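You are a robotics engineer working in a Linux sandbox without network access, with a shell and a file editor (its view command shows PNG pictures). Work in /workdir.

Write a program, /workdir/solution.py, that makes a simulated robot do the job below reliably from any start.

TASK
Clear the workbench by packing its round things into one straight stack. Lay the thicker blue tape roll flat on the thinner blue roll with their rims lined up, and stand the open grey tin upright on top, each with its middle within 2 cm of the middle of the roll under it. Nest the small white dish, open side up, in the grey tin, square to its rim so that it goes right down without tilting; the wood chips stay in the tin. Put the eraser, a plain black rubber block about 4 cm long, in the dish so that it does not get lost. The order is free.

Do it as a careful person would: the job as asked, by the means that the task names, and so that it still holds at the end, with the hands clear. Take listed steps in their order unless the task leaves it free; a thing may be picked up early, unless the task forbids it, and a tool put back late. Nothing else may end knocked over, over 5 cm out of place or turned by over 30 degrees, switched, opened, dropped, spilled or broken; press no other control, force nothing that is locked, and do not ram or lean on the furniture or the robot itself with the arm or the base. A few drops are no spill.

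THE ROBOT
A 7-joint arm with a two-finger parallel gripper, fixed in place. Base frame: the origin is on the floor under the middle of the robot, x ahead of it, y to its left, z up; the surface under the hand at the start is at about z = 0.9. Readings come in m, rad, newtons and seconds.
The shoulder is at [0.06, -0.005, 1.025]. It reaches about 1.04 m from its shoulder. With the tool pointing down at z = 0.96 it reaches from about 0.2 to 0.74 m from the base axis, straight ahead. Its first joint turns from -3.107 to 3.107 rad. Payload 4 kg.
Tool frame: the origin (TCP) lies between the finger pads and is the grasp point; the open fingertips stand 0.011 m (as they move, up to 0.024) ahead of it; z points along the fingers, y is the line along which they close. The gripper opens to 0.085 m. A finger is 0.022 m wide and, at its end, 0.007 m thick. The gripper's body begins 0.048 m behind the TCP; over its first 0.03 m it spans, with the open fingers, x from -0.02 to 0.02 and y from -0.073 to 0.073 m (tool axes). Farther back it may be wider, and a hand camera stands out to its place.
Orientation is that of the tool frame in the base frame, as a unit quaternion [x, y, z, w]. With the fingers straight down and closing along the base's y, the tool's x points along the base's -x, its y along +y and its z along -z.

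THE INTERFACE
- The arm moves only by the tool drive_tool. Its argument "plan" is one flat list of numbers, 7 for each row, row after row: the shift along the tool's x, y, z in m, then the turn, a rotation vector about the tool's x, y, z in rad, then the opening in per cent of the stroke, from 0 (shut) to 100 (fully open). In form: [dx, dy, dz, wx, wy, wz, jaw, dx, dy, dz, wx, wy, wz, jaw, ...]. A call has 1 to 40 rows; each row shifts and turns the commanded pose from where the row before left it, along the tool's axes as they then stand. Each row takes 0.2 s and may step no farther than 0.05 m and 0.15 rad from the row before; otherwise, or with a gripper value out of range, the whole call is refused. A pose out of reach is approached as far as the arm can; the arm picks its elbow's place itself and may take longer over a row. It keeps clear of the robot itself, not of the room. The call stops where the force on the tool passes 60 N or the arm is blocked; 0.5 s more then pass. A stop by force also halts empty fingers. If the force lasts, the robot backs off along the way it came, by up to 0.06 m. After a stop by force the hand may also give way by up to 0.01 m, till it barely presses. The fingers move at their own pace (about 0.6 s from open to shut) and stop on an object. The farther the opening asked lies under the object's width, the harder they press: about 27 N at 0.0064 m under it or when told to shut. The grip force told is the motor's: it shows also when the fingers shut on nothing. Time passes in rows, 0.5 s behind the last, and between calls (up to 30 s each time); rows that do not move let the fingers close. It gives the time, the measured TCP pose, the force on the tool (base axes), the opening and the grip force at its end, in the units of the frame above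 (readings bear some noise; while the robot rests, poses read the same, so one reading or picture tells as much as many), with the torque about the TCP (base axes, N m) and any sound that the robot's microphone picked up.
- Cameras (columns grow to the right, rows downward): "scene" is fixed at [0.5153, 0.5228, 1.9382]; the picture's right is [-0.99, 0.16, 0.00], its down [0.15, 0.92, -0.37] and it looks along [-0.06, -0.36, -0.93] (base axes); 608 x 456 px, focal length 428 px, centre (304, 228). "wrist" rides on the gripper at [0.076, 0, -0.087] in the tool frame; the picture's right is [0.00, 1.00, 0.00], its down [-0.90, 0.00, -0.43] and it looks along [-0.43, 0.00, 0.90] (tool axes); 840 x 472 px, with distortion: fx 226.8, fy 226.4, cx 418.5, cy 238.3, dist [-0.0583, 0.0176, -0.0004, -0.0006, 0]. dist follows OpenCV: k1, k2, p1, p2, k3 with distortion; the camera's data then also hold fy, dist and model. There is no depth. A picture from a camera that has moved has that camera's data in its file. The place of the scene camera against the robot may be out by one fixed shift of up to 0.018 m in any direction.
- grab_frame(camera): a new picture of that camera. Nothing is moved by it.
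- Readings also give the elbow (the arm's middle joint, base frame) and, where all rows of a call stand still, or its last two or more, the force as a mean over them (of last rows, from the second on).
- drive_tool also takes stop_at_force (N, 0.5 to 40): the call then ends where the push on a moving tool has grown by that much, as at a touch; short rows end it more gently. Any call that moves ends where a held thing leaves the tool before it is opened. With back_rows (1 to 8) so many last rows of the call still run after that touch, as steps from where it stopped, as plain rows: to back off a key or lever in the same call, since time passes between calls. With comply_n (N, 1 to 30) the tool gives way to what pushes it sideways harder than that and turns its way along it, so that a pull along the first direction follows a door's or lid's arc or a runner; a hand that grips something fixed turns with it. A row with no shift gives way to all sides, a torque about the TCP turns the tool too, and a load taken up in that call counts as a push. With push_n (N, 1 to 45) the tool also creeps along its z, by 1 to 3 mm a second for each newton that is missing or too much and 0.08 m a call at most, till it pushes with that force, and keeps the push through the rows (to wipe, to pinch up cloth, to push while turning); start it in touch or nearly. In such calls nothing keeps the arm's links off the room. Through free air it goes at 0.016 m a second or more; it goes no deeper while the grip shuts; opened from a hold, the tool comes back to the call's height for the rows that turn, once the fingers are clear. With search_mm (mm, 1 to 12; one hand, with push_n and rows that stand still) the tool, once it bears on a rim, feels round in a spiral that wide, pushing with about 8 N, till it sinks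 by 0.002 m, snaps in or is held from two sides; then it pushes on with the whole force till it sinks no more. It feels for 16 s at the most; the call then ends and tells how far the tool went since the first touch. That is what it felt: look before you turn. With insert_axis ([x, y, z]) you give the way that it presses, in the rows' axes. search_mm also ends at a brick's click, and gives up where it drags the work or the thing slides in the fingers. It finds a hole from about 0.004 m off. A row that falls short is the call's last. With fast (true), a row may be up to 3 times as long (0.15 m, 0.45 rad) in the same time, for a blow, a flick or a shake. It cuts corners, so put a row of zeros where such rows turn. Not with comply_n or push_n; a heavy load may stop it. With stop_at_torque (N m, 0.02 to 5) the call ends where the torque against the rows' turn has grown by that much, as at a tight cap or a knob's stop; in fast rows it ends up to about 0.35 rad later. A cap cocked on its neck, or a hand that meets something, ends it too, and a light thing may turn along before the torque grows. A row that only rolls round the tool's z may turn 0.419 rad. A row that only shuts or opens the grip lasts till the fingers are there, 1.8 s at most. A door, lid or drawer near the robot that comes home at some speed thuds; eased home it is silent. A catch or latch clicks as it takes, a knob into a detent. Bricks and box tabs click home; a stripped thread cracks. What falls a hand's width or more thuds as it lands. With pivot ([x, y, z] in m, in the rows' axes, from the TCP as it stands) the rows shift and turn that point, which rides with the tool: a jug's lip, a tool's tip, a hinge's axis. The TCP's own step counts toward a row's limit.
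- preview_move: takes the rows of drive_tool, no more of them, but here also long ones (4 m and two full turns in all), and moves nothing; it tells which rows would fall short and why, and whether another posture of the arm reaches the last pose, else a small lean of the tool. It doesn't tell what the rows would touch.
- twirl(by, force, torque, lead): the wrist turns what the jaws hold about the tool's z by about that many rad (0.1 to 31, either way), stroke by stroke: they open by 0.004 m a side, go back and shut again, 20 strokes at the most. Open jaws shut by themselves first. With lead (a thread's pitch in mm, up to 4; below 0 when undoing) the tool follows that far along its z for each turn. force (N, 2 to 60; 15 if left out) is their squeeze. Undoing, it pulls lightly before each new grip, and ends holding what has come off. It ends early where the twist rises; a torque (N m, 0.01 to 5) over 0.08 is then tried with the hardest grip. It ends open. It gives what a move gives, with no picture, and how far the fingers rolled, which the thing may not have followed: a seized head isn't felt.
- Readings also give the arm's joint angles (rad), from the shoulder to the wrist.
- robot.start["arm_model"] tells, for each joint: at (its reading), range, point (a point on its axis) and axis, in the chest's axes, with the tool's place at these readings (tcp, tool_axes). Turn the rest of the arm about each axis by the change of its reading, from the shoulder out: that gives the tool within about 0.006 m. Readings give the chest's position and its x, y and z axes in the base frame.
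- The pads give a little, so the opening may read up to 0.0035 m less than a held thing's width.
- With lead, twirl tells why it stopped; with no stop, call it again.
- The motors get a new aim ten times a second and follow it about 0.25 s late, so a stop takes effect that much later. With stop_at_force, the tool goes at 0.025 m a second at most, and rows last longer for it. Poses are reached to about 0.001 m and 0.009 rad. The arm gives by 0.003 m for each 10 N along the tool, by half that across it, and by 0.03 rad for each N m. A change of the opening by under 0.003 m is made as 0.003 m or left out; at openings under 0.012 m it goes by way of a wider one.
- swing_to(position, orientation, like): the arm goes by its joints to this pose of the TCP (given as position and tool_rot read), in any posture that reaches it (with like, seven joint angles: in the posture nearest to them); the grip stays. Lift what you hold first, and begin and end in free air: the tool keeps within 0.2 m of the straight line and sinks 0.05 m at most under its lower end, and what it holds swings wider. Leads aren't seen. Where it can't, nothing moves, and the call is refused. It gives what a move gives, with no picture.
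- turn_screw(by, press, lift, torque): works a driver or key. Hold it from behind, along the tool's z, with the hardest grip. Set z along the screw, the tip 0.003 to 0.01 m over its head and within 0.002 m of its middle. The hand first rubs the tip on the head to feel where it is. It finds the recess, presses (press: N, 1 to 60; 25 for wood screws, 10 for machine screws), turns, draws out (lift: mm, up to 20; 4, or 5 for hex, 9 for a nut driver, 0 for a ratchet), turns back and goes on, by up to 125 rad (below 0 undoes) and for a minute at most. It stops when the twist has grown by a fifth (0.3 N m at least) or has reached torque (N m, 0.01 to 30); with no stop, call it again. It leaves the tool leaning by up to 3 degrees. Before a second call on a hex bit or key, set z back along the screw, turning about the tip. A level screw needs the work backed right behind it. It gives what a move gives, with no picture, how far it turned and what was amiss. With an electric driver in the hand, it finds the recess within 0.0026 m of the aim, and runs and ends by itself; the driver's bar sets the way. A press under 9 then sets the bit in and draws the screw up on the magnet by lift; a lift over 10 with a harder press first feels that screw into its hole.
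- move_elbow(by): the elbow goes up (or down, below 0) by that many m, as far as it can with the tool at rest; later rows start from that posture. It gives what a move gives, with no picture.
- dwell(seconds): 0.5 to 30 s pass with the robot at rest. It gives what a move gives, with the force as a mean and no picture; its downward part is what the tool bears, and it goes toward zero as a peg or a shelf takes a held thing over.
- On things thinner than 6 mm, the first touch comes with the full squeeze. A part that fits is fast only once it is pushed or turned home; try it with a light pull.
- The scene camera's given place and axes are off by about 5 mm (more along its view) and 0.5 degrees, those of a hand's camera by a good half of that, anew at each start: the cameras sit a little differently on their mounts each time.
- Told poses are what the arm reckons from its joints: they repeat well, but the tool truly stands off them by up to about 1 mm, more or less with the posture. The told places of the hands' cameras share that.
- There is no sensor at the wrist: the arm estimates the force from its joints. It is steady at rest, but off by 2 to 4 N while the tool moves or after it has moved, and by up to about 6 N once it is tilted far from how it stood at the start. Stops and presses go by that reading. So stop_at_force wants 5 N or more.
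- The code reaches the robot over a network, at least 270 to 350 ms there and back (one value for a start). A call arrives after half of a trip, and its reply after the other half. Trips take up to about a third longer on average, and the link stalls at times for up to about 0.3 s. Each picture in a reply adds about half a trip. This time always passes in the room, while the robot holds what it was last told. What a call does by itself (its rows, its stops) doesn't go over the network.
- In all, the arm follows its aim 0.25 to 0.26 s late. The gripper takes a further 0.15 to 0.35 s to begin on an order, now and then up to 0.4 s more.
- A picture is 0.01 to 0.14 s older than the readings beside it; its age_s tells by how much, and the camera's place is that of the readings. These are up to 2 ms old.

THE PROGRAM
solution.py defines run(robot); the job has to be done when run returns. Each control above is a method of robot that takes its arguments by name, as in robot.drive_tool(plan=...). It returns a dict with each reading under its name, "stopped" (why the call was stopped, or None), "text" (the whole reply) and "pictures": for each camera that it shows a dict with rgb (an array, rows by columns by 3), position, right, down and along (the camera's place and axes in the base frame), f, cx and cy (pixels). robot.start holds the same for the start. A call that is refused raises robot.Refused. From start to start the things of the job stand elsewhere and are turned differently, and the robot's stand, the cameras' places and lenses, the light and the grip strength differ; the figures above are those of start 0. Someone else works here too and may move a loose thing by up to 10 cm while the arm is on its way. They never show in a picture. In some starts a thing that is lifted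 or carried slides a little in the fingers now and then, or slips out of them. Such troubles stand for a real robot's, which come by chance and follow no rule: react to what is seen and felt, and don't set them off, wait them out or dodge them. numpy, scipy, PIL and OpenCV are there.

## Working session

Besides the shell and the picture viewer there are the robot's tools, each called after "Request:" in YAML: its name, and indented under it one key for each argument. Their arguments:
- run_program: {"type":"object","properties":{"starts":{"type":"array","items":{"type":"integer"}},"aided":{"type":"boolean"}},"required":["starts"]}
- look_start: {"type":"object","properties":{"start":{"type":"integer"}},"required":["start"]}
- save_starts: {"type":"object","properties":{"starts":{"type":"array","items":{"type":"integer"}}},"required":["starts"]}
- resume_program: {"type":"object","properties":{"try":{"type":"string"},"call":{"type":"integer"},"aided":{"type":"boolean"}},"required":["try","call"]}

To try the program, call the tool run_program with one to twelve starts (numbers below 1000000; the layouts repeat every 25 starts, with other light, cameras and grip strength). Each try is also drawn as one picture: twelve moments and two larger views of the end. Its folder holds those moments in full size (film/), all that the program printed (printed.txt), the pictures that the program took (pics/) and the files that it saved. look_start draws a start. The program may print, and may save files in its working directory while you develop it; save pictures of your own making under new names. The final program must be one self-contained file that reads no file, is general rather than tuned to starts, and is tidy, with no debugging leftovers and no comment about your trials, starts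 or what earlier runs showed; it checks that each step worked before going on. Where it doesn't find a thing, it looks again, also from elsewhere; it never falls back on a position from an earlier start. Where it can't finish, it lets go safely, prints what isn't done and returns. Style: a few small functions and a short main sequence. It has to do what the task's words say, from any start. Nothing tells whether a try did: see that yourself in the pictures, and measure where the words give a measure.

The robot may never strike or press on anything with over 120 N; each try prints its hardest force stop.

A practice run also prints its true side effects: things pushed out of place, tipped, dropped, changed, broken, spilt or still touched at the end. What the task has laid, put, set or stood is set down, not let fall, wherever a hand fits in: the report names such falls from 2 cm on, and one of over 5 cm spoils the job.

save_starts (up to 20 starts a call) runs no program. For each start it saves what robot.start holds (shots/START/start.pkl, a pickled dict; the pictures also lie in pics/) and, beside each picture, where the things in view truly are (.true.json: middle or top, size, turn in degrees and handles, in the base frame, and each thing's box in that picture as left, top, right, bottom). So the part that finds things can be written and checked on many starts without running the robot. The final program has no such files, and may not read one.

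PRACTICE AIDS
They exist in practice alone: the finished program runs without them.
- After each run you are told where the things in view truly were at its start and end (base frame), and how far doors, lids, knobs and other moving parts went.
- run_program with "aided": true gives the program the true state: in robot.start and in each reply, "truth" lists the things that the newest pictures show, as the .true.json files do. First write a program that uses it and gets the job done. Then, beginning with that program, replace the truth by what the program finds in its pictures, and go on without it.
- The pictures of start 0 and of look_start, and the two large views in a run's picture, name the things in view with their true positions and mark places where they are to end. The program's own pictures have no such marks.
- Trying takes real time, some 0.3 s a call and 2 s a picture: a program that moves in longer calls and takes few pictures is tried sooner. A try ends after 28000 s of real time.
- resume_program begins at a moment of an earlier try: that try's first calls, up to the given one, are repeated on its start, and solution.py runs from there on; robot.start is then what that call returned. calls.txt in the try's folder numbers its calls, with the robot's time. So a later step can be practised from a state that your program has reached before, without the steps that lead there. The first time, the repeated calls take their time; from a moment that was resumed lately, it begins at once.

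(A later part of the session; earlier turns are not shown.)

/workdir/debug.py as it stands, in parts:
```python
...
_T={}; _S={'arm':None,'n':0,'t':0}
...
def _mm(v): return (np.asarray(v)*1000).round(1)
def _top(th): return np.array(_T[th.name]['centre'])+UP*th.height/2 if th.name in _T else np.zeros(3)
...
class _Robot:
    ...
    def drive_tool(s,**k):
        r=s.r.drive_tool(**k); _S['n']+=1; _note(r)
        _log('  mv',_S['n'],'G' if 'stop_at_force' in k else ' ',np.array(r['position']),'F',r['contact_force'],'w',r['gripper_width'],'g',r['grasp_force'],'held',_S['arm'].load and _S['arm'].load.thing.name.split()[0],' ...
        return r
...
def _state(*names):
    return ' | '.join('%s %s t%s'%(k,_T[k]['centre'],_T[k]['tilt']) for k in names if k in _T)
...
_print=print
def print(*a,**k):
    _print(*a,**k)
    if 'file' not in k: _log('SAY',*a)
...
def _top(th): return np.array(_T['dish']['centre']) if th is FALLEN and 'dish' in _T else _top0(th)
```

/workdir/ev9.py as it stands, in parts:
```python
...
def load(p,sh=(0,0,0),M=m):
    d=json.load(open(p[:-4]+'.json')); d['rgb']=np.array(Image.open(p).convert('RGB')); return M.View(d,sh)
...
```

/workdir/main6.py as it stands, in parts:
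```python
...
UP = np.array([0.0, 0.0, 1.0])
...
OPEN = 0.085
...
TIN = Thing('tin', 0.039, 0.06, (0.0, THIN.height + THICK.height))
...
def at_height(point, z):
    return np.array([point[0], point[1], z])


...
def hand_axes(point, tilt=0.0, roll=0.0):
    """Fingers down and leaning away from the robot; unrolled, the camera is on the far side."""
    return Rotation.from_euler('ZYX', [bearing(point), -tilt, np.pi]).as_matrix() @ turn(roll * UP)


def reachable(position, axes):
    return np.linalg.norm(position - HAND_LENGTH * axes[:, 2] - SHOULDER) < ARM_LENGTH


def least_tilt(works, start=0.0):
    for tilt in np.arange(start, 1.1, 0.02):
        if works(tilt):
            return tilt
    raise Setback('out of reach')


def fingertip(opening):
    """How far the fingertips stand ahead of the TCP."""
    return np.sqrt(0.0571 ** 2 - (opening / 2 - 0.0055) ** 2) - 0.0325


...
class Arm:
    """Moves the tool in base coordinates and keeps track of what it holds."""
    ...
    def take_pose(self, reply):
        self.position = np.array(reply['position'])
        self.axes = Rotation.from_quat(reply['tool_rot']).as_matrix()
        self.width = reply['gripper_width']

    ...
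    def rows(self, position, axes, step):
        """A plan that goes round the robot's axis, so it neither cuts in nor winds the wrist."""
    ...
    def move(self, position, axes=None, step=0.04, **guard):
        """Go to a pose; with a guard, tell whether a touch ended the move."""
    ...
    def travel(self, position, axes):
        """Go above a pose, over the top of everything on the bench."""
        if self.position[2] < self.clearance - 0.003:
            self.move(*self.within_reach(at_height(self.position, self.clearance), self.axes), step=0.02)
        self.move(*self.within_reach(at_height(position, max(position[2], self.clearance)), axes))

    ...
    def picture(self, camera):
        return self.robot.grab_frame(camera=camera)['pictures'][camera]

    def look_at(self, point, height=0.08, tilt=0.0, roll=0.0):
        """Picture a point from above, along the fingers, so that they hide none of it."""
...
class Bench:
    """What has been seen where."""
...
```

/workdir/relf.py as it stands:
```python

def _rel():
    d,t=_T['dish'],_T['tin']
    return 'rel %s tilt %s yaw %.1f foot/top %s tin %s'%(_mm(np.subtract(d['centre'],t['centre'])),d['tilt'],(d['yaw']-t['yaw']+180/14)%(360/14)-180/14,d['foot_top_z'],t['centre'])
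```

Request:
resume_program:
  try: "055_start3028"
  call: 85
  aided: true

```text
start 3028: the program ran to its end; ended at 263 s after 55 calls; force stops 0; side effects: none; picture: runs/066_start3028/film.png
truly, at the start (base frame, m): blue masking tape roll middle [0.445, 0.405, 0.971], turned -45.0 degrees; masking tape middle [0.585, 0.184, 0.912], turned 29.0 degrees; scrap tin middle [0.732, -0.032, 0.93], turned 10.0 degrees; white oil dish middle [0.496, -0.001, 0.918], turned 3.0 degrees; black eraser middle [0.268, 0.627, 0.914], turned -39.0 degrees
truly, at the end (base frame, m): blue masking tape roll middle [0.585, 0.186, 0.949], turned -65.0 degrees; masking tape middle [0.585, 0.184, 0.912], turned 29.0 degrees; scrap tin middle [0.734, -0.032, 0.93], turned 7.0 degrees; white oil dish middle [0.733, -0.033, 0.942], turned 7.0 degrees; black eraser middle [0.732, -0.034, 0.934], turned -175.0 degrees; fret spacing card middle [0.389, 0.246, 0.902], turned -107.0 degrees; outer handscrew handle middle [0.518, 0.369, 0.926], turned to -0.0 degrees (shut 0.0, open 360.0)
truly, parts that move: outer handscrew handle turns from 0 (shut) to 360 (open) degrees: -0 at the start, -0 to -0 on the way, -0 at the end; handscrew jaw turns from -12 (shut) to 38 (open) degrees: -0 at the start, -0 to -0 on the way, -0 at the end; inner handscrew handle turns from 0 (shut) to 360 (open) degrees: -0 at the start, -0 to -0 on the way, -0 at the end; blue bar clamp pad slides from 0 (shut) to 25 (open) mm: -0 at the start, -0 to -0 on the way, -0 at the end; blue bar clamp jaw slides from 0 (shut) to 420 (open) mm: 0 at the start, 0 to 0 on the way, 0 at the end; blue bar clamp handle turns from 0 (shut) to 360 (open) degrees: -0 at the start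, -0 to -0 on the way, -0 at the end; grey bar clamp jaw slides from 0 (shut) to 420 (open) mm: 0 at the start, 0 to 0 on the way, 0 at the end; grey bar clamp handle turns from 0 (shut) to 360 (open) degrees: 0 at the start, 0 to 0 on the way, 0 at the end
start rel [ 0.  1. 15.] tilt 1 yaw -10.0 foot/top [0.926, 0.965] tin [0.732, -0.033, 0.93]
lean [-0.   0.9 -0. ] 0.9 rel [ 0.  1. 15.] tilt 1 yaw -10.0 foot/top [0.926, 0.965] tin [0.732, -0.033, 0.93]
   pressed tilt 0.10 h 2.3 [ 0.8 -0.1  2.3]
lean [ 0.4 -1.6 -0. ] 1.6 rel [ 1. -1. 16.] tilt 3 yaw -10.0 foot/top [0.925, 0.966] tin [0.732, -0.031, 0.93]
   pressed tilt 0.14 h 0.6 [-0.   0.8  0.6]
lean [-0.1  4.  -0. ] 4.0 rel [-1.  3. 16.] tilt 8 yaw -7.0 foot/top [0.922, 0.969] tin [0.733, -0.033, 0.93]
   pressed tilt 0.10 h 6.3 [-0.3 -0.8  6.3]
lean [-0.5  2.6 -0. ] 2.7 rel [ 0.  2. 15.] tilt 5 yaw -6.0 foot/top [0.923, 0.967] tin [0.733, -0.033, 0.93]
   pressed tilt 0.08 h 5.5 [0.  0.3 5.5]
lean [0.3 1.9 0. ] 1.9 rel [ 0.  2. 15.] tilt 4 yaw -6.0 foot/top [0.924, 0.966] tin [0.733, -0.033, 0.93]
   pressed tilt 0.12 h 0.6 [1.  0.3 0.6]
lean [-0.7 -2.5  0. ] 2.6 rel [ 0. -2. 14.] tilt 5 yaw -4.0 foot/top [0.923, 0.966] tin [0.733, -0.032, 0.93]
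   pressed tilt 0.08 h 0.1 [ 0.6 -0.8  0.1]
lean [ 1.4  0.9 -0. ] 1.7 rel [ 1.  1. 13.] tilt 3 yaw -1.0 foot/top [0.922, 0.964] tin [0.733, -0.032, 0.93]
   pressed tilt 0.18 h -0.1 [ 0.5  0.7 -0.1]
end [-0.5 -1.6 -0. ] rel [-1. -1. 12.] tilt 4 yaw 0.0 foot/top [0.921, 0.964] tin [0.734, -0.032, 0.93]
```

Request:
resume_program:
  try: "055_start3001"
  call: 86
  aided: true

```text
start 3001: the program ran to its end; ended at 209 s after 26 calls; force stops 0; side effects: none; picture: runs/067_start3001/film.png
truly, at the start (base frame, m): blue masking tape roll middle [0.48, 0.37, 0.971], turned -45.0 degrees; masking tape middle [0.76, 0.092, 0.912], turned 121.0 degrees; scrap tin middle [0.574, -0.048, 0.93], turned 3.0 degrees; white oil dish middle [0.605, 0.205, 0.918], turned 21.0 degrees; black eraser middle [0.303, 0.592, 0.914], turned -39.0 degrees; fret spacing card middle [0.425, 0.211, 0.902], turned -107.0 degrees; wood chip middle [0.573, -0.03, 0.908], turned 11.0 degrees; wood chip middle [0.574, -0.048, 0.908], turned 7.0 degrees; wood chip middle [0.575, -0.066, 0.908], turned 3.0 degrees; mahogany offcut middle [0.228, 0.282, 0.933], turned -90.0 degrees; blue pencil middle [0.381, 0.32, 0.906], turned -117.0 degrees; outer handscrew handle middle [0.553, 0.333, 0.926], turned to -0.0 degrees (shut 0.0, open 360.0); wooden handscrew clamp middle [0.438, 0.387, 0.925], turned -108.0 degrees; inner handscrew handle middle [0.38, 0.39, 0.927], turned to -0.0 degrees (shut 0.0, open 360.0); handscrew jaw middle [0.49, 0.386, 0.925], turned to -0.0 degrees (shut -12.0, open 38.0); blue bar clamp middle [0.46, -0.049, 0.734], turned -45.0 degrees
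truly, at the end (base frame, m): blue masking tape roll middle [0.764, 0.093, 0.949], turned -78.0 degrees; masking tape middle [0.76, 0.092, 0.912], turned 121.0 degrees; scrap tin middle [0.574, -0.048, 0.93], turned 2.0 degrees; white oil dish middle [0.574, -0.048, 0.943], turned 2.0 degrees; black eraser middle [0.573, -0.049, 0.934], turned -179.0 degrees; fret spacing card middle [0.425, 0.211, 0.902], turned -107.0 degrees; blue bar clamp middle [0.46, -0.049, 0.734], turned -45.0 degrees; outer handscrew handle middle [0.553, 0.333, 0.926], turned to -0.0 degrees (shut 0.0, open 360.0); blue pencil middle [0.381, 0.32, 0.906], turned -117.0 degrees; mahogany offcut middle [0.228, 0.282, 0.933], turned -90.0 degrees; wooden handscrew clamp middle [0.438, 0.387, 0.925], turned -108.0 degrees; handscrew jaw middle [0.49, 0.386, 0.925], turned to -0.0 degrees (shut -12.0, open 38.0)
truly, parts that move: outer handscrew handle turns from 0 (shut) to 360 (open) degrees: -0 at the start, -0 to -0 on the way, -0 at the end; inner handscrew handle turns from 0 (shut) to 360 (open) degrees: -0 at the start, -0 to -0 on the way, 0 at the end; handscrew jaw turns from -12 (shut) to 38 (open) degrees: -0 at the start, -0 to -0 on the way, -0 at the end
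start rel [ 0. -2. 15.] tilt 6 yaw -7.0 foot/top [0.922, 0.968] tin [0.574, -0.048, 0.93]
lean [ 0.7 -3.1 -0. ] 3.2 rel [ 0. -2. 15.] tilt 6 yaw -7.0 foot/top [0.922, 0.968] tin [0.574, -0.048, 0.93]
   pressed tilt 0.00 h 4.7 [0.2 0.5 4.7]
lean [ 0.7 -1.9  0. ] 2.0 rel [ 0. -2. 15.] tilt 4 yaw -7.0 foot/top [0.923, 0.966] tin [0.574, -0.048, 0.93]
   pressed tilt 0.00 h -0.7 [ 0.1  0.3 -0.7]
lean [-1.2  2.1 -0. ] 2.4 rel [-1.  2. 14.] tilt 5 yaw -2.0 foot/top [0.921, 0.967] tin [0.574, -0.048, 0.93]
   pressed tilt 0.00 h -0.8 [-0.2 -0.2 -0.8]
lean [ 0.3 -0.8 -0. ] 0.9 rel [ 0.  0. 13.] tilt 2 yaw 0.0 foot/top [0.923, 0.962] tin [0.574, -0.048, 0.93]
```

```bash
cd /workdir && ls runs/055_start3028/pics | head -50 | tr '\n' ' '; python3 - <<'EOF'
from PIL import Image
import glob
fs=sorted(glob.glob('runs/055_start3028/pics/*wrist.png'))
print(len(fs))
ims=[]
for f in fs[-14:]:
    ims.append(f)
print(ims)
EOF
```

```text
000_scene.json 000_scene.png 000_wrist.json 000_wrist.png 001_scene.json 001_scene.png 004_scene.json 004_scene.png 007_wrist.json 007_wrist.png 009_wrist.json 009_wrist.png 012_wrist.json 012_wrist.png 014_wrist.json 014_wrist.png 017_wrist.json 017_wrist.png 019_wrist.json 019_wrist.png 022_wrist.json 022_wrist.png 023_scene.json 023_scene.png 025_wrist.json 025_wrist.png 028_wrist.json 028_wrist.png 030_wrist.json 030_wrist.png 040_wrist.json 040_wrist.png 051_wrist.json 051_wrist.png 052_scene.json 052_scene.png 054_wrist.json 054_wrist.png 055_scene.json 055_scene.png 057_wrist.json 057_wrist.png 058_scene.json 058_scene.png 061_wrist.json 061_wrist.png 073_wrist.json 073_wrist.png 084_wrist.json 084_wrist.png 26
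['runs/055_start3028/pics/051_wrist.png', 'runs/055_start3028/pics/054_wrist.png', 'runs/055_start3028/pics/057_wrist.png', 'runs/055_start3028/pics/061_wrist.png', 'runs/055_start3028/pics/073_wrist.png', 'runs/055_start3028/pics/084_wrist.png', 'runs/055_start3028/pics/086_wrist.png', 'runs/055_start3028/pics/096_wrist.png', 'runs/055_start3028/pics/106_wrist.png', 'runs/055_start3028/pics/114_wrist.png', 'runs/055_start3028/pics/122_wrist.png', 'runs/055_start3028/pics/125_wrist.png', 'runs/055_start3028/pics/134_wrist.png', 'runs/055_start3028/pics/143_wrist.png']
```

```bash
cd /workdir && python3 - <<'EOF'
from PIL import Image
out=Image.new('RGB',(1280,640))
for i,n in enumerate(('084','106')):
    im=Image.open(f'runs/055_start3028/pics/{n}_wrist.png').convert('RGB').crop((338,50,498,210)).resize((640,640),Image.BICUBIC)
    out.paste(im,(640*i,0))
out.save('v/facets.png')
EOF
```

```text
(no output)
```

View /workdir/v/facets.png

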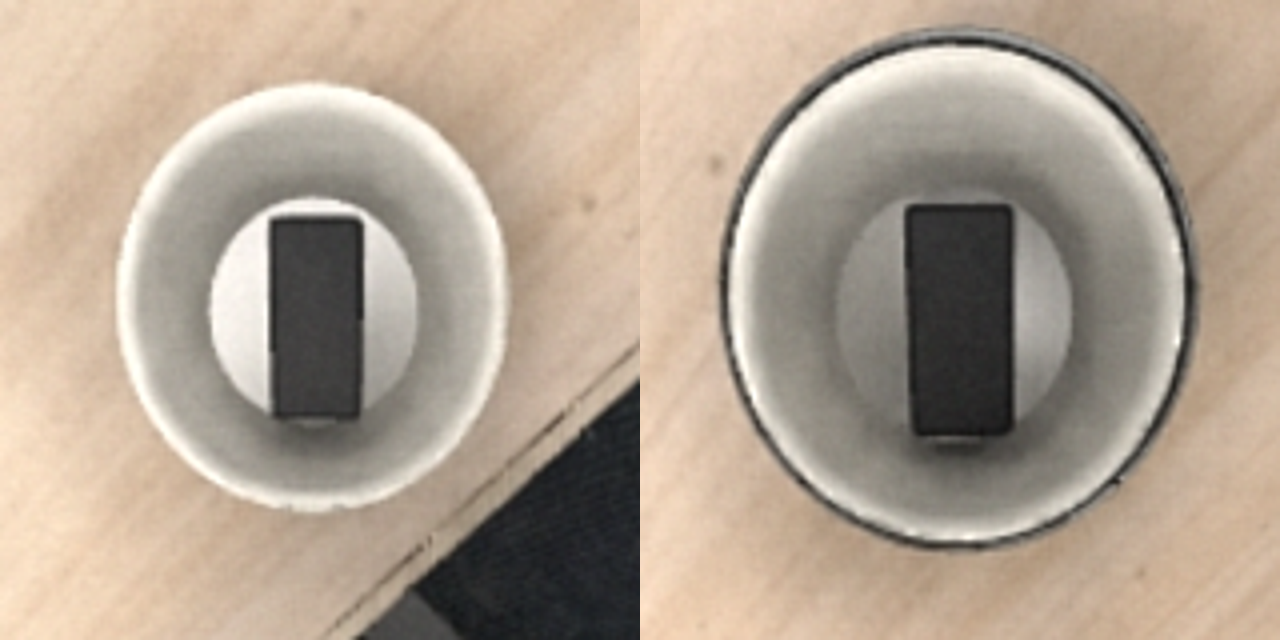

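View /workdir/start0/pics/000_scene.png

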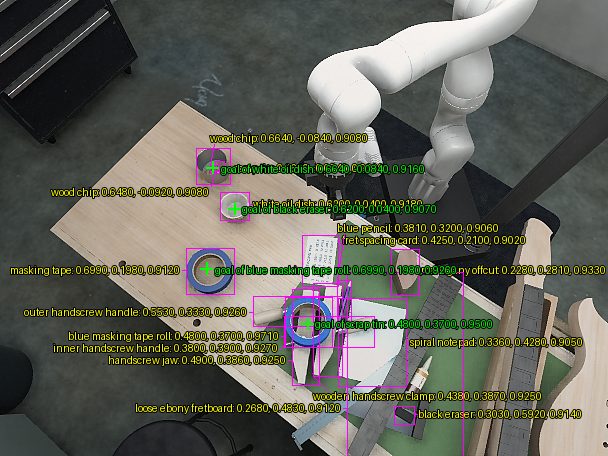

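```bash
cd /workdir && grep -h RESULT runs/0[2-5]*/log.txt | python3 -c "
import sys,re,collections
c=collections.Counter()
for l in sys.stdin:
    m=re.search(r'dish \[(.*?)\] t(\d+)',l); z=float(m.group(1).split()[2])
    if 0<z<25: c[int(z)]+=1
print(sorted(c.items()))"; python3 - <<'EOF'
import json,glob
for f in sorted(glob.glob('shots/*/pics/000_scene.true.json'))[:3]:
    d=json.load(open(f))
    d=d if isinstance(d,list) else d.get('things',d)
    for t in d:
        if t['name'] in('scrap tin','white oil dish','wood chip'): print(f[6:9],{k:v for k,v in t.items() if k!='box'})
EOF
```

```text
[(10, 6), (11, 27), (12, 22), (13, 2), (14, 2), (15, 18), (16, 13)]
0/p {'name': 'scrap tin', 'centre': [0.664, -0.084, 0.93], 'size': [0.08, 0.078, 0.06], 'yaw': -63.0, 'tilt': 0, 'foot_top_z': [0.9, 0.96]}
0/p {'name': 'white oil dish', 'centre': [0.62, 0.04, 0.918], 'size': [0.074, 0.072, 0.037], 'yaw': 40.0, 'tilt': 0, 'foot_top_z': [0.9, 0.937]}
0/p {'name': 'wood chip', 'centre': [0.648, -0.092, 0.908], 'size': [0.034, 0.014, 0.009], 'yaw': -63.0, 'tilt': 0, 'foot_top_z': [0.904, 0.913]}
0/p {'name': 'wood chip', 'centre': [0.664, -0.084, 0.908], 'size': [0.03, 0.014, 0.009], 'yaw': -59.0, 'tilt': 0, 'foot_top_z': [0.904, 0.913]}
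1/p {'name': 'scrap tin', 'centre': [0.574, -0.048, 0.93], 'size': [0.08, 0.078, 0.06], 'yaw': 3.0, 'tilt': 0, 'foot_top_z': [0.9, 0.96]}
1/p {'name': 'white oil dish', 'centre': [0.605, 0.205, 0.918], 'size': [0.074, 0.072, 0.037], 'yaw': 21.0, 'tilt': 0, 'foot_top_z': [0.9, 0.937]}
1/p {'name': 'wood chip', 'centre': [0.575, -0.066, 0.908], 'size': [0.034, 0.014, 0.009], 'yaw': 3.0, 'tilt': 0, 'foot_top_z': [0.904, 0.913]}
1/p {'name': 'wood chip', 'centre': [0.574, -0.048, 0.908], 'size': [0.03, 0.014, 0.009], 'yaw': 7.0, 'tilt': 0, 'foot_top_z': [0.904, 0.913]}
1/p {'name': 'wood chip', 'centre': [0.573, -0.03, 0.908], 'size': [0.026, 0.014, 0.009], 'yaw': 11.0, 'tilt': 0, 'foot_top_z': [0.904, 0.913]}
10/ {'name': 'scrap tin', 'centre': [0.718, 0.083, 0.93], 'size': [0.08, 0.078, 0.06], 'yaw': 180.0, 'tilt': 0, 'foot_top_z': [0.9, 0.96]}
10/ {'name': 'white oil dish', 'centre': [0.496, 0.038, 0.918], 'size': [0.074, 0.072, 0.037], 'yaw': 32.0, 'tilt': 0, 'foot_top_z': [0.9, 0.937]}
```

```bash
cd /workdir && cat runs/060_start2054/printed.txt | cut -c1-220; ls -t exp*.py | head; cat exp8.py
```

```text
start rel [-1.  1. 10.] tilt 4 yaw 0.6 foot/top [0.919, 0.962] tin [0.697, -0.101, 0.93]
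8 -0.5 rel [-1.  1. 10.] tilt 4 yaw 0.6 foot/top [0.919, 0.962] tin [0.697, -0.101, 0.93]
15 -0.6 rel [-1.  1. 10.] tilt 3 yaw 0.6 foot/top [0.919, 0.961] tin [0.697, -0.101, 0.93]
25 -2.9 rel [0. 1. 9.] tilt 2 yaw 0.6 foot/top [0.919, 0.959] tin [0.696, -0.101, 0.93]
35 -2.0 rel [1. 1. 9.] tilt 2 yaw 0.6 foot/top [0.919, 0.959] tin [0.696, -0.101, 0.93]
exp11.py
exp10.py
exp9.py
exp8.py
exp7.py
exp6.py
exp5.py
exp.py

_tr=transfer; _staged=[]
def transfer(arm,bench,thing,onto):
    if thing is TIN and not _staged:
        _staged.append(1)
        dest=bench.recall(onto); src=bench.find(TIN); bench.doubted|={TIN,THICK}
        pick(arm,TIN,src,dest)
        mid=at_height(arm.position*0.75+dest.top*0.25,TRAVEL)
        arm.travel(mid,arm.facing(mid))
        _log('SAY before drop',_state('dish','tin','eraser'))
        arm.load=None; arm.set_fingers(OPEN); arm.dropped=TIN
        arm.picture('wrist')
        _log('SAY after drop',_state('dish','tin','eraser'))
        raise Setback('staged drop')
    _tr(arm,bench,thing,onto)
```

```bash
cd /workdir && cat > exp12.py <<'EOF'
def _run(robot):
    arm = Arm(robot); bench=Bench(arm)
    arm.picture('wrist'); _print('start',_rel(),_state('eraser'))
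    arm.opening=0.0
    top=np.array(_T['eraser']['centre'])+0.006*UP
    axes=hand_axes(top); p=top+axes@[0,0,-fingertip(0.0)]
    arm.travel(at_height(p,1.04),axes)
    arm.move(p+0.01*UP,step=0.005)
    for force in (5,10,20,30,40):
        r=robot.drive_tool(plan=arm.rows(p-0.025*UP,axes,0.002),stop_at_force=force); arm.take_pose(r)
        arm.picture('wrist')
        _print(force,'tip z %.4f'%(arm.position[2]-fingertip(0.0)),r['contact_force'],_rel(),_state('eraser'))
        arm.move(arm.position+0.012*UP,step=0.005)
    arm.move(at_height(p,1.04)); arm.opening=OPEN; arm.look_at(top); _print('end',_rel())
EOF
cat main6.py debug.py relf.py exp12.py > solution.py
```

```text
(no output)
```

Request:
resume_program:
  try: "053_start590"
  call: 90
  aided: true

```text
start 590: the program ran to its end; ended at 200 s after 22 calls; force stops 0; side effects: none; picture: runs/068_start590/film.png
truly, at the start (base frame, m): blue masking tape roll middle [0.445, 0.405, 0.971], turned -45.0 degrees; masking tape middle [0.682, 0.098, 0.912], turned 50.0 degrees; scrap tin middle [0.517, 0.015, 0.93], turned -174.0 degrees; white oil dish middle [0.458, 0.124, 0.918], turned -143.0 degrees; black eraser middle [0.268, 0.627, 0.914], turned -39.0 degrees; inner handscrew handle middle [0.345, 0.425, 0.927], turned to -0.0 degrees (shut 0.0, open 360.0); blue pencil middle [0.346, 0.356, 0.906], turned -117.0 degrees; wooden handscrew clamp middle [0.402, 0.422, 0.925], turned -108.0 degrees; mahogany offcut middle [0.193, 0.317, 0.933], turned -90.0 degrees; fret spacing card middle [0.389, 0.246, 0.902], turned -107.0 degrees; handscrew jaw middle [0.455, 0.421, 0.925], turned to -0.0 degrees (shut -12.0, open 38.0); outer handscrew handle middle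 [0.518, 0.369, 0.926], turned to -0.0 degrees (shut 0.0, open 360.0); spiral notepad middle [0.301, 0.464, 0.905], turned -111.0 degrees; loose ebony fretboard middle [0.233, 0.518, 0.912], turned -132.0 degrees; green bench mat middle [0.212, 0.519, 0.901], turned -45.0 degrees; small glue bottle middle [0.211, 0.555, 0.911], turned -133.0 degrees
truly, at the end (base frame, m): blue masking tape roll middle [0.681, 0.098, 0.949], turned -80.0 degrees; masking tape middle [0.682, 0.098, 0.912], turned 50.0 degrees; scrap tin middle [0.52, 0.015, 0.93], turned -174.0 degrees; white oil dish middle [0.52, 0.016, 0.937], turned -149.0 degrees; black eraser middle [0.52, 0.018, 0.929], turned -160.0 degrees; fret spacing card middle [0.389, 0.246, 0.902], turned -107.0 degrees; outer handscrew handle middle [0.518, 0.369, 0.926], turned to -0.0 degrees (shut 0.0, open 360.0); blue pencil middle [0.346, 0.356, 0.906], turned -117.0 degrees; mahogany offcut middle [0.193, 0.317, 0.933], turned -90.0 degrees; wooden handscrew clamp middle [0.402, 0.422, 0.925], turned -108.0 degrees; handscrew jaw middle [0.455, 0.421, 0.925], turned to -0.0 degrees (shut -12.0, open 38.0); inner handscrew handle middle [0.345, 0.425, 0.927], turned to 0.0 degrees (shut 0.0, open 360.0)
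truly, parts that move: inner handscrew handle turns from 0 (shut) to 360 (open) degrees: -0 at the start, -0 to -0 on the way, 0 at the end; handscrew jaw turns from -12 (shut) to 38 (open) degrees: -0 at the start, -0 to -0 on the way, -0 at the end; outer handscrew handle turns from 0 (shut) to 360 (open) degrees: -0 at the start, -0 to -0 on the way, -0 at the end
start rel [ 0.  3. 11.] tilt 10 yaw -0.7 foot/top [0.914, 0.968] tin [0.517, 0.015, 0.93] eraser [0.517, 0.021, 0.933] t10
5 tip z 0.9389 [-2.1, -0.9, 2.0] rel [ 0.  3. 11.] tilt 9 yaw -0.7 foot/top [0.915, 0.966] tin [0.517, 0.015, 0.93] eraser [0.517, 0.021, 0.932] t9
10 tip z 0.9380 [-0.3, -0.5, 1.6] rel [ 0.  2. 10.] tilt 7 yaw -0.7 foot/top [0.915, 0.964] tin [0.517, 0.015, 0.93] eraser [0.517, 0.02, 0.931] t7
20 tip z 0.9365 [-1.4, -1.1, 4.0] rel [1. 2. 9.] tilt 5 yaw -0.7 foot/top [0.916, 0.961] tin [0.517, 0.015, 0.93] eraser [0.518, 0.019, 0.93] t5
30 tip z 0.9360 [-1.8, -0.2, 4.4] rel [0. 1. 8.] tilt 4 yaw -0.7 foot/top [0.916, 0.96] tin [0.519, 0.016, 0.93] eraser [0.519, 0.019, 0.93] t4
40 tip z 0.9347 [-1.3, -2.4, 4.8] rel [0. 1. 7.] tilt 3 yaw -0.7 foot/top [0.916, 0.958] tin [0.52, 0.015, 0.93] eraser [0.52, 0.018, 0.929] t3
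end rel [0. 1. 7.] tilt 3 yaw -0.7 foot/top [0.916, 0.958] tin [0.52, 0.015, 0.93]
```

Request:
resume_program:
  try: "054_start2000"
  call: 87
  aided: true

```text
start 2000: the program crashed; ended at 190 s after 20 calls; force stops 0; side effects: eraser is still touched; picture: runs/069_start2000/film.png
truly, at the start (base frame, m): blue masking tape roll middle [0.48, 0.37, 0.971], turned -45.0 degrees; masking tape middle [0.699, 0.198, 0.912], turned 42.0 degrees; scrap tin middle [0.664, -0.084, 0.93], turned -63.0 degrees; white oil dish middle [0.62, 0.041, 0.918], turned 40.0 degrees; black eraser middle [0.303, 0.592, 0.914], turned -39.0 degrees; fret spacing card middle [0.425, 0.211, 0.902], turned -107.0 degrees; mahogany offcut middle [0.228, 0.282, 0.933], turned -90.0 degrees; blue pencil middle [0.381, 0.32, 0.906], turned -117.0 degrees; wooden handscrew clamp middle [0.438, 0.387, 0.925], turned -108.0 degrees; inner handscrew handle middle [0.38, 0.39, 0.927], turned to -0.0 degrees (shut 0.0, open 360.0); outer handscrew handle middle [0.553, 0.333, 0.926], turned to -0.0 degrees (shut 0.0, open 360.0); wood chip middle [0.648, -0.092, 0.908], turned -63.0 degrees; handscrew jaw middle [0.49, 0.386, 0.925], turned to -0.0 degrees (shut -12.0, open 38.0); wood chip middle [0.664, -0.084, 0.908], turned -59.0 degrees
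truly, at the end (base frame, m): blue masking tape roll middle [0.702, 0.199, 0.949], turned -67.0 degrees; masking tape middle [0.699, 0.198, 0.912], turned 42.0 degrees; scrap tin middle [0.664, -0.085, 0.93], turned -63.0 degrees; white oil dish middle [0.665, -0.085, 0.945], turned 28.0 degrees; black eraser middle [0.665, -0.083, 0.937], turned 174.0 degrees; wood chip middle [0.68, -0.077, 0.908], turned -55.0 degrees; fret spacing card middle [0.425, 0.211, 0.902], turned -107.0 degrees; outer handscrew handle middle [0.553, 0.333, 0.926], turned to -0.0 degrees (shut 0.0, open 360.0)
truly, parts that move: inner handscrew handle turns from 0 (shut) to 360 (open) degrees: -0 at the start, -0 to -0 on the way, -0 at the end; outer handscrew handle turns from 0 (shut) to 360 (open) degrees: -0 at the start, -0 to -0 on the way, -0 at the end; handscrew jaw turns from -12 (shut) to 38 (open) degrees: -0 at the start, -0 to -0 on the way, -0 at the end
start rel [-1.  1. 16.] tilt 2 yaw -11.9 foot/top [0.926, 0.966] tin [0.664, -0.085, 0.93] eraser [0.663, -0.081, 0.937] t2
5 tip z 0.9432 [-0.2, 0.9, 1.8] rel [-1.  1. 16.] tilt 2 yaw -11.9 foot/top [0.926, 0.966] tin [0.664, -0.085, 0.93] eraser [0.663, -0.081, 0.937] t2
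10 tip z 0.9429 [0.6, 0.3, 1.6] rel [-1.  1. 16.] tilt 2 yaw -11.9 foot/top [0.926, 0.965] tin [0.664, -0.085, 0.93] eraser [0.663, -0.082, 0.937] t2
20 tip z 0.9425 [0.5, 0.2, 2.1] rel [ 0.  1. 15.] tilt 1 yaw -11.9 foot/top [0.926, 0.965] tin [0.664, -0.085, 0.93] eraser [0.663, -0.082, 0.937] t1
30 tip z 0.9422 [-2.4, 0.4, 3.2] rel [ 0.  1. 15.] tilt 1 yaw -11.9 foot/top [0.926, 0.964] tin [0.664, -0.085, 0.93] eraser [0.664, -0.082, 0.937] t1
40 tip z 0.9409 [-6.7, 1.7, 33.0] rel [ 0.  0. 15.] tilt 1 yaw -11.9 foot/top [0.926, 0.964] tin [0.665, -0.085, 0.93] eraser [0.665, -0.083, 0.936] t1
Traceback (most recent call last):
  File "solution.py", line 792, in run
    try: _run(_Robot(robot))
         ~~~~^^^^^^^^^^^^^^^
  File "solution.py", line 816, in _run
    arm.move(arm.position+0.012*UP,step=0.005)
    ~~~~~~~~^^^^^^^^^^^^^^^^^^^^^^^^^^^^^^^^^^
  File "solution.py", line 417, in move
    raise Setback('the arm fell short')
<run_path>.Setback: the arm fell short
```

```bash
cd /workdir && cat > exp12.py <<'EOF'
def _run(robot):
    arm = Arm(robot); bench=Bench(arm)
    arm.picture('wrist'); _print('start',_rel(),_state('eraser'))
    arm.opening=0.0
    top=np.array(_T['eraser']['centre'])+0.006*UP
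    axes=hand_axes(top); p=top+axes@[0,0,-fingertip(0.0)]
    arm.travel(at_height(p,1.04),axes)
    arm.move(p+0.01*UP,step=0.005)
    arm.move(p-0.01*UP,step=0.003,stop_at_force=6)
    for force in (10,20,30,30,45,45):
        r=robot.drive_tool(plan=[0.0]*7*15,push_n=force); arm.take_pose(r)
        arm.picture('wrist')
        _print(force,'tip z %.4f'%(arm.position[2]-fingertip(0.0)),r['contact_force'],_rel(),r['stopped'])
    r=robot.drive_tool(plan=[0,0,-0.01,0,0,0,0]*8); arm.take_pose(r)
    arm.opening=OPEN; arm.look_at(top); _print('end',_rel())
EOF
cat main6.py debug.py relf.py exp12.py > solution.py
```

```text
(no output)
```

Request:
resume_program:
  try: "053_start590"
  call: 90
  aided: true

```text
start 590: the program ran to its end; ended at 204 s after 21 calls; force stops 0; side effects: none; picture: runs/070_start590/film.png
truly, at the start (base frame, m): blue masking tape roll middle [0.445, 0.405, 0.971], turned -45.0 degrees; masking tape middle [0.682, 0.098, 0.912], turned 50.0 degrees; scrap tin middle [0.517, 0.015, 0.93], turned -174.0 degrees; white oil dish middle [0.458, 0.124, 0.918], turned -143.0 degrees; black eraser middle [0.268, 0.627, 0.914], turned -39.0 degrees; inner handscrew handle middle [0.345, 0.425, 0.927], turned to -0.0 degrees (shut 0.0, open 360.0); blue pencil middle [0.346, 0.356, 0.906], turned -117.0 degrees; wooden handscrew clamp middle [0.402, 0.422, 0.925], turned -108.0 degrees; mahogany offcut middle [0.193, 0.317, 0.933], turned -90.0 degrees; fret spacing card middle [0.389, 0.246, 0.902], turned -107.0 degrees; handscrew jaw middle [0.455, 0.421, 0.925], turned to -0.0 degrees (shut -12.0, open 38.0); outer handscrew handle middle [0.518, 0.369, 0.926], turned to -0.0 degrees (shut 0.0,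 open 360.0); spiral notepad middle [0.301, 0.464, 0.905], turned -111.0 degrees; loose ebony fretboard middle [0.233, 0.518, 0.912], turned -132.0 degrees; green bench mat middle [0.212, 0.519, 0.901], turned -45.0 degrees; small glue bottle middle [0.211, 0.555, 0.911], turned -133.0 degrees
truly, at the end (base frame, m): blue masking tape roll middle [0.681, 0.098, 0.949], turned -80.0 degrees; masking tape middle [0.682, 0.098, 0.912], turned 50.0 degrees; scrap tin middle [0.518, 0.017, 0.93], turned -174.0 degrees; white oil dish middle [0.518, 0.017, 0.932], turned -149.0 degrees; black eraser middle [0.518, 0.019, 0.924], turned -160.0 degrees; fret spacing card middle [0.389, 0.246, 0.902], turned -107.0 degrees; outer handscrew handle middle [0.518, 0.369, 0.926], turned to -0.0 degrees (shut 0.0, open 360.0); blue pencil middle [0.346, 0.356, 0.906], turned -117.0 degrees; mahogany offcut middle [0.193, 0.317, 0.933], turned -90.0 degrees; wooden handscrew clamp middle [0.402, 0.422, 0.925], turned -108.0 degrees; handscrew jaw middle [0.455, 0.421, 0.925], turned to -0.0 degrees (shut -12.0, open 38.0); inner handscrew handle middle [0.345, 0.425, 0.927], turned to 0.0 degrees (shut 0.0, open 360.0)
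truly, parts that move: inner handscrew handle turns from 0 (shut) to 360 (open) degrees: -0 at the start, -0 to -0 on the way, 0 at the end; handscrew jaw turns from -12 (shut) to 38 (open) degrees: -0 at the start, -0 to -0 on the way, -0 at the end; outer handscrew handle turns from 0 (shut) to 360 (open) degrees: -0 at the start, -0 to -0 on the way, -0 at the end
start rel [ 0.  3. 11.] tilt 10 yaw -0.7 foot/top [0.914, 0.968] tin [0.517, 0.015, 0.93] eraser [0.517, 0.021, 0.933] t10
10 tip z 0.9361 [-3.2, -2.7, 10.0] rel [0. 1. 9.] tilt 5 yaw -0.7 foot/top [0.916, 0.962] tin [0.518, 0.016, 0.93] None
20 tip z 0.9348 [-3.3, -2.0, 17.9] rel [1. 1. 8.] tilt 4 yaw -0.7 foot/top [0.916, 0.96] tin [0.518, 0.016, 0.93] None
30 tip z 0.9328 [-4.8, -2.5, 29.6] rel [1. 1. 6.] tilt 3 yaw -0.7 foot/top [0.916, 0.957] tin [0.519, 0.016, 0.93] None
30 tip z 0.9319 [-3.0, -2.2, 29.1] rel [0. 1. 5.] tilt 2 yaw -0.7 foot/top [0.915, 0.956] tin [0.52, 0.016, 0.93] None
45 tip z 0.9296 [-5.2, -1.5, 43.7] rel [1. 1. 4.] tilt 2 yaw -0.7 foot/top [0.914, 0.954] tin [0.521, 0.016, 0.93] None
45 tip z 0.9282 [-4.4, -1.2, 45.2] rel [1. 0. 2.] tilt 2 yaw -0.7 foot/top [0.912, 0.952] tin [0.522, 0.016, 0.93] None
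end rel [0. 0. 2.] tilt 2 yaw -0.7 foot/top [0.912, 0.952] tin [0.518, 0.017, 0.93]
```

Request:
resume_program:
  try: "055_start3001"
  call: 86
  aided: true

```text
start 3001: the program ran to its end; ended at 206 s after 21 calls; force stops 0; side effects: none; picture: runs/071_start3001/film.png
truly, at the start (base frame, m): blue masking tape roll middle [0.48, 0.37, 0.971], turned -45.0 degrees; masking tape middle [0.76, 0.092, 0.912], turned 121.0 degrees; scrap tin middle [0.574, -0.048, 0.93], turned 3.0 degrees; white oil dish middle [0.605, 0.205, 0.918], turned 21.0 degrees; black eraser middle [0.303, 0.592, 0.914], turned -39.0 degrees; fret spacing card middle [0.425, 0.211, 0.902], turned -107.0 degrees; wood chip middle [0.573, -0.03, 0.908], turned 11.0 degrees; wood chip middle [0.574, -0.048, 0.908], turned 7.0 degrees; wood chip middle [0.575, -0.066, 0.908], turned 3.0 degrees; mahogany offcut middle [0.228, 0.282, 0.933], turned -90.0 degrees; blue pencil middle [0.381, 0.32, 0.906], turned -117.0 degrees; outer handscrew handle middle [0.553, 0.333, 0.926], turned to -0.0 degrees (shut 0.0, open 360.0); wooden handscrew clamp middle [0.438, 0.387, 0.925], turned -108.0 degrees; inner handscrew handle middle [0.38, 0.39, 0.927], turned to -0.0 degrees (shut 0.0, open 360.0); handscrew jaw middle [0.49, 0.386, 0.925], turned to -0.0 degrees (shut -12.0, open 38.0); blue bar clamp middle [0.46, -0.049, 0.734], turned -45.0 degrees
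truly, at the end (base frame, m): blue masking tape roll middle [0.764, 0.093, 0.949], turned -78.0 degrees; masking tape middle [0.76, 0.092, 0.912], turned 121.0 degrees; scrap tin middle [0.574, -0.05, 0.93], turned -2.0 degrees; white oil dish middle [0.575, -0.051, 0.933], turned -2.0 degrees; black eraser middle [0.573, -0.051, 0.924], turned 177.0 degrees; fret spacing card middle [0.425, 0.211, 0.902], turned -107.0 degrees; blue bar clamp middle [0.46, -0.049, 0.734], turned -45.0 degrees; outer handscrew handle middle [0.553, 0.333, 0.926], turned to -0.0 degrees (shut 0.0, open 360.0); blue pencil middle [0.381, 0.32, 0.906], turned -117.0 degrees; mahogany offcut middle [0.228, 0.282, 0.933], turned -90.0 degrees; wooden handscrew clamp middle [0.438, 0.387, 0.925], turned -108.0 degrees; handscrew jaw middle [0.49, 0.386, 0.925], turned to -0.0 degrees (shut -12.0, open 38.0)
truly, parts that move: outer handscrew handle turns from 0 (shut) to 360 (open) degrees: -0 at the start, -0 to -0 on the way, -0 at the end; inner handscrew handle turns from 0 (shut) to 360 (open) degrees: -0 at the start, -0 to -0 on the way, -0 at the end; handscrew jaw turns from -12 (shut) to 38 (open) degrees: -0 at the start, -0 to -0 on the way, -0 at the end
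start rel [ 0. -2. 15.] tilt 6 yaw -7.0 foot/top [0.922, 0.968] tin [0.574, -0.048, 0.93] eraser [0.572, -0.052, 0.937] t6
10 tip z 0.9414 [-1.1, -1.1, 10.6] rel [ 0. -2. 15.] tilt 6 yaw -6.0 foot/top [0.922, 0.968] tin [0.575, -0.048, 0.93] None
20 tip z 0.9406 [-3.1, -0.5, 20.3] rel [ 1. -2. 14.] tilt 6 yaw -6.0 foot/top [0.921, 0.967] tin [0.575, -0.048, 0.93] None
30 tip z 0.9394 [-3.7, 0.3, 31.0] rel [ 1. -2. 13.] tilt 6 yaw -4.0 foot/top [0.92, 0.966] tin [0.576, -0.048, 0.93] None
30 tip z 0.9383 [-2.8, -0.4, 30.2] rel [ 1. -2. 12.] tilt 6 yaw -3.0 foot/top [0.919, 0.965] tin [0.577, -0.048, 0.93] None
45 tip z 0.9298 [-4.7, 2.3, 44.5] rel [ 1. -1.  4.] tilt 3 yaw 0.0 foot/top [0.913, 0.955] tin [0.578, -0.049, 0.93] None
45 tip z 0.9283 [-3.7, 1.7, 46.0] rel [ 1. -1.  3.] tilt 3 yaw 0.0 foot/top [0.912, 0.954] tin [0.579, -0.049, 0.93] None
end rel [ 1. -1.  3.] tilt 3 yaw 0.0 foot/top [0.912, 0.954] tin [0.574, -0.05, 0.93]
```

```bash
cd /workdir && cat > exp12.py <<'EOF'
def _run(robot):
    arm = Arm(robot); bench=Bench(arm)
    arm.picture('wrist'); _print('start',_rel())
    arm.opening=0.0
    top=np.array(_T['eraser']['centre'])+0.006*UP
    def pose(t):
        axes=hand_axes(top,t); return top+axes@[0,0,-fingertip(0.0)],axes
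    t=least_tilt(lambda t: reachable(pose(t)[0]+0.03*UP,pose(t)[1])); p,axes=pose(t); _print('tilt',t)
    arm.travel(at_height(p,1.04),axes)
    arm.move(p+0.01*UP,step=0.005)
    arm.move(p-0.01*UP,step=0.003,stop_at_force=6)
    for force in FORCES:
        r=robot.drive_tool(plan=[0.0]*7*15,push_n=force,insert_axis=list(-arm.axes[2])); arm.take_pose(r)
        arm.picture('wrist')
        _print(force,r['time_s'],'tip z %.4f'%(arm.position[2]-fingertip(0.0)*np.cos(t)),r['contact_force'],_rel(),r['stopped'] or '')
    r=robot.drive_tool(plan=[*(0.01*arm.axes[2]),0,0,0,0]*8); arm.take_pose(r)
    arm.opening=OPEN; arm.look_at(top); _print('end',_rel())
FORCES=[45]*10
EOF
cat main6.py debug.py relf.py exp12.py > solution.py
```

```text
(no output)
```

Request:
resume_program:
  try: "054_start2000"
  call: 87
  aided: true

```text
start 2000: the program ran to its end; ended at 212 s after 29 calls; force stops 0; side effects: none; picture: runs/072_start2000/film.png
truly, at the start (base frame, m): blue masking tape roll middle [0.48, 0.37, 0.971], turned -45.0 degrees; masking tape middle [0.699, 0.198, 0.912], turned 42.0 degrees; scrap tin middle [0.664, -0.084, 0.93], turned -63.0 degrees; white oil dish middle [0.62, 0.041, 0.918], turned 40.0 degrees; black eraser middle [0.303, 0.592, 0.914], turned -39.0 degrees; fret spacing card middle [0.425, 0.211, 0.902], turned -107.0 degrees; mahogany offcut middle [0.228, 0.282, 0.933], turned -90.0 degrees; blue pencil middle [0.381, 0.32, 0.906], turned -117.0 degrees; wooden handscrew clamp middle [0.438, 0.387, 0.925], turned -108.0 degrees; inner handscrew handle middle [0.38, 0.39, 0.927], turned to -0.0 degrees (shut 0.0, open 360.0); outer handscrew handle middle [0.553, 0.333, 0.926], turned to -0.0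 degrees (shut 0.0, open 360.0); wood chip middle [0.648, -0.092, 0.908], turned -63.0 degrees; handscrew jaw middle [0.49, 0.386, 0.925], turned to -0.0 degrees (shut -12.0, open 38.0); wood chip middle [0.664, -0.084, 0.908], turned -59.0 degrees
truly, at the end (base frame, m): blue masking tape roll middle [0.702, 0.199, 0.949], turned -67.0 degrees; masking tape middle [0.699, 0.198, 0.912], turned 42.0 degrees; scrap tin middle [0.665, -0.083, 0.93], turned -65.0 degrees; white oil dish middle [0.666, -0.084, 0.945], turned 28.0 degrees; black eraser middle [0.666, -0.082, 0.937], turned 173.0 degrees; fret spacing card middle [0.425, 0.211, 0.902], turned -107.0 degrees; outer handscrew handle middle [0.553, 0.333, 0.926], turned to -0.0 degrees (shut 0.0, open 360.0)
truly, parts that move: inner handscrew handle turns from 0 (shut) to 360 (open) degrees: -0 at the start, -0 to -0 on the way, -0 at the end; outer handscrew handle turns from 0 (shut) to 360 (open) degrees: -0 at the start, -0 to -0 on the way, -0 at the end; handscrew jaw turns from -12 (shut) to 38 (open) degrees: -0 at the start, -0 to -0 on the way, -0 at the end
start rel [-1.  1. 16.] tilt 2 yaw -11.9 foot/top [0.926, 0.966] tin [0.664, -0.085, 0.93]
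tilt 0.0
45 167.2 tip z 0.9406 [-9.8, 1.4, 45.1] rel [ 0.  1. 15.] tilt 1 yaw -11.9 foot/top [0.926, 0.964] tin [0.665, -0.085, 0.93] 
45 171.4 tip z 0.9404 [-8.1, 0.9, 45.5] rel [ 1.  0. 15.] tilt 2 yaw -11.9 foot/top [0.925, 0.965] tin [0.665, -0.085, 0.93] 
45 175.6 tip z 0.9404 [-8.0, 0.8, 45.3] rel [ 0.  0. 15.] tilt 2 yaw -11.9 foot/top [0.924, 0.965] tin [0.666, -0.085, 0.93] 
45 179.8 tip z 0.9404 [-7.1, 0.6, 45.1] rel [ 1.  0. 15.] tilt 2 yaw -11.9 foot/top [0.924, 0.965] tin [0.666, -0.085, 0.93] 
45 184.0 tip z 0.9404 [-5.9, 0.1, 45.0] rel [ 0.  0. 15.] tilt 2 yaw -11.9 foot/top [0.924, 0.965] tin [0.667, -0.085, 0.93] 
45 188.2 tip z 0.9404 [-6.0, 0.1, 44.9] rel [ 1.  0. 15.] tilt 2 yaw -10.9 foot/top [0.924, 0.965] tin [0.667, -0.085, 0.93] 
45 192.4 tip z 0.9402 [-4.1, 0.2, 44.6] rel [ 1.  0. 15.] tilt 2 yaw -10.9 foot/top [0.924, 0.965] tin [0.667, -0.085, 0.93] 
45 196.6 tip z 0.9402 [-4.2, 0.1, 44.6] rel [ 1.  0. 15.] tilt 2 yaw -10.9 foot/top [0.924, 0.965] tin [0.667, -0.085, 0.93] 
45 200.8 tip z 0.9401 [-4.6, 0.0, 45.9] rel [ 0.  0. 15.] tilt 2 yaw -10.9 foot/top [0.924, 0.965] tin [0.668, -0.085, 0.93] 
45 205.0 tip z 0.9402 [-4.4, -0.2, 44.6] rel [ 1.  0. 15.] tilt 2 yaw -9.9 foot/top [0.924, 0.965] tin [0.668, -0.085, 0.93] 
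end rel [ 1. -1. 15.] tilt 2 yaw -9.9 foot/top [0.925, 0.965] tin [0.665, -0.083, 0.93]
```

Request:
resume_program:
  try: "055_start3028"
  call: 85
  aided: true

```text
start 3028: the program ran to its end; ended at 225 s after 29 calls; force stops 0; side effects: none; picture: runs/073_start3028/film.png
truly, at the start (base frame, m): blue masking tape roll middle [0.445, 0.405, 0.971], turned -45.0 degrees; masking tape middle [0.585, 0.184, 0.912], turned 29.0 degrees; scrap tin middle [0.732, -0.032, 0.93], turned 10.0 degrees; white oil dish middle [0.496, -0.001, 0.918], turned 3.0 degrees; black eraser middle [0.268, 0.627, 0.914], turned -39.0 degrees
truly, at the end (base frame, m): blue masking tape roll middle [0.585, 0.186, 0.949], turned -65.0 degrees; masking tape middle [0.585, 0.184, 0.912], turned 29.0 degrees; scrap tin middle [0.75, -0.032, 0.93], turned 4.0 degrees; white oil dish middle [0.753, -0.032, 0.934], turned 4.0 degrees; black eraser middle [0.753, -0.033, 0.926], turned -178.0 degrees; fret spacing card middle [0.389, 0.246, 0.902], turned -107.0 degrees; outer handscrew handle middle [0.518, 0.369, 0.926], turned to -0.0 degrees (shut 0.0, open 360.0)
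truly, parts that move: outer handscrew handle turns from 0 (shut) to 360 (open) degrees: -0 at the start, -0 to -0 on the way, -0 at the end
start rel [ 0.  1. 15.] tilt 1 yaw -10.0 foot/top [0.926, 0.965] tin [0.732, -0.033, 0.93]
tilt 0.06
45 176.6 tip z 0.9418 [-8.4, 0.7, 44.9] rel [ 1.  1. 15.] tilt 2 yaw -10.0 foot/top [0.924, 0.965] tin [0.733, -0.033, 0.93] 
45 181.1 tip z 0.9412 [-3.5, 0.1, 44.3] rel [ 2.  0. 15.] tilt 4 yaw -9.0 foot/top [0.923, 0.966] tin [0.734, -0.033, 0.93] 
45 186.0 tip z 0.9414 [-0.2, 0.3, 3.7] rel [ 3.  0. 14.] tilt 8 yaw -8.0 foot/top [0.92, 0.968] tin [0.735, -0.033, 0.93] stopped in row 15: the arm was blocked; the commanded pose is now the measured one
45 190.4 tip z 0.9385 [-9.4, 1.0, 43.8] rel [ 4.  1. 12.] tilt 12 yaw -7.0 foot/top [0.916, 0.969] tin [0.737, -0.033, 0.93] 
45 195.4 tip z 0.9370 [-1.7, 0.5, 3.4] rel [ 5.  0. 10.] tilt 13 yaw -3.0 foot/top [0.914, 0.966] tin [0.74, -0.032, 0.93] stopped in row 15: the arm was blocked; the commanded pose is now the measured one
45 199.8 tip z 0.9309 [-12.2, 1.1, 44.5] rel [4. 0. 5.] tilt 12 yaw 0.0 foot/top [0.909, 0.961] tin [0.743, -0.032, 0.93] 
45 204.2 tip z 0.9305 [-10.3, 1.0, 45.0] rel [3. 0. 5.] tilt 11 yaw 0.0 foot/top [0.909, 0.96] tin [0.745, -0.032, 0.93] 
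45 209.1 tip z 0.9318 [-2.1, 0.6, 4.2] rel [4. 0. 5.] tilt 11 yaw 0.0 foot/top [0.909, 0.96] tin [0.746, -0.032, 0.93] stopped in row 15: the arm was blocked; the commanded pose is now the measured one
45 213.8 tip z 0.9305 [-12.5, 0.9, 44.5] rel [4. 0. 4.] tilt 11 yaw -1.0 foot/top [0.909, 0.96] tin [0.748, -0.032, 0.93] 
45 218.2 tip z 0.9301 [-9.3, 0.6, 44.7] rel [4. 0. 4.] tilt 11 yaw -1.0 foot/top [0.908, 0.96] tin [0.75, -0.032, 0.93] 
end rel [3. 0. 4.] tilt 11 yaw 0.0 foot/top [0.909, 0.96] tin [0.75, -0.032, 0.93]
```

```bash
cd /workdir && cat > exp13.py <<'EOF'
def tip_pose(point):
    def pose(t):
        axes=hand_axes(point,t); return point+axes@[min(t/0.1,1)*EDGE,0,-fingertip(0.0)],axes
    return pose(least_tilt(lambda t: reachable(at_height(pose(t)[0],1.005),pose(t)[1])))
def rock(arm,top,n,slant):
    for k in range(n):
        u=hand_axes(top)[:,1]*(-1)**k; way=slant*np.cross(UP,u)-UP
        p,axes=tip_pose(top+0.036*u)
        arm.move(p-0.015*way,axes)
        arm.move(p+0.006*way,step=0.003,stop_at_force=20)
        h=arm.position[2]-p[2]
        arm.move(at_height(arm.position,p[2]+0.015),step=0.01)
        arm.picture('wrist'); _print(' rock %.1f'%(h*1000),_rel())
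def push(arm,top,n,force,**k):
    p,axes=tip_pose(top-0.02*UP); _print('tilt %.2f'%np.arccos(-axes[2,2]))
    arm.move(at_height(p,1.005),axes)
    arm.move(p-0.02*UP,step=0.004,stop_at_force=6)
    for _ in range(n):
        r=arm.robot.drive_tool(plan=[0.0]*7*15,push_n=force,insert_axis=list(-arm.axes[2]),**k); arm.take_pose(r)
        arm.picture('wrist')
        _print(' push',_mm(arm.position-p),r['contact_force'],_rel(),(r['stopped'] or '')[:40])
    r=arm.robot.drive_tool(plan=[*(0.01*arm.axes[2]),0,0,0,0]*7); arm.take_pose(r)
    arm.picture('wrist'); _print(' out',_rel())
def _run(robot):
    arm = Arm(robot); bench=Bench(arm)
    arm.picture('wrist'); _print('start',_rel())
    arm.opening=0.0
    arm.travel(*tip_pose(_top(TIN)))
    rock(arm,_top(TIN),6,0.5)
    push(arm,_top(TIN),4,40,comply_n=1)
EDGE=0.011
EOF
cat main6.py debug.py relf.py exp13.py > solution.py
```

```text
(no output)
```

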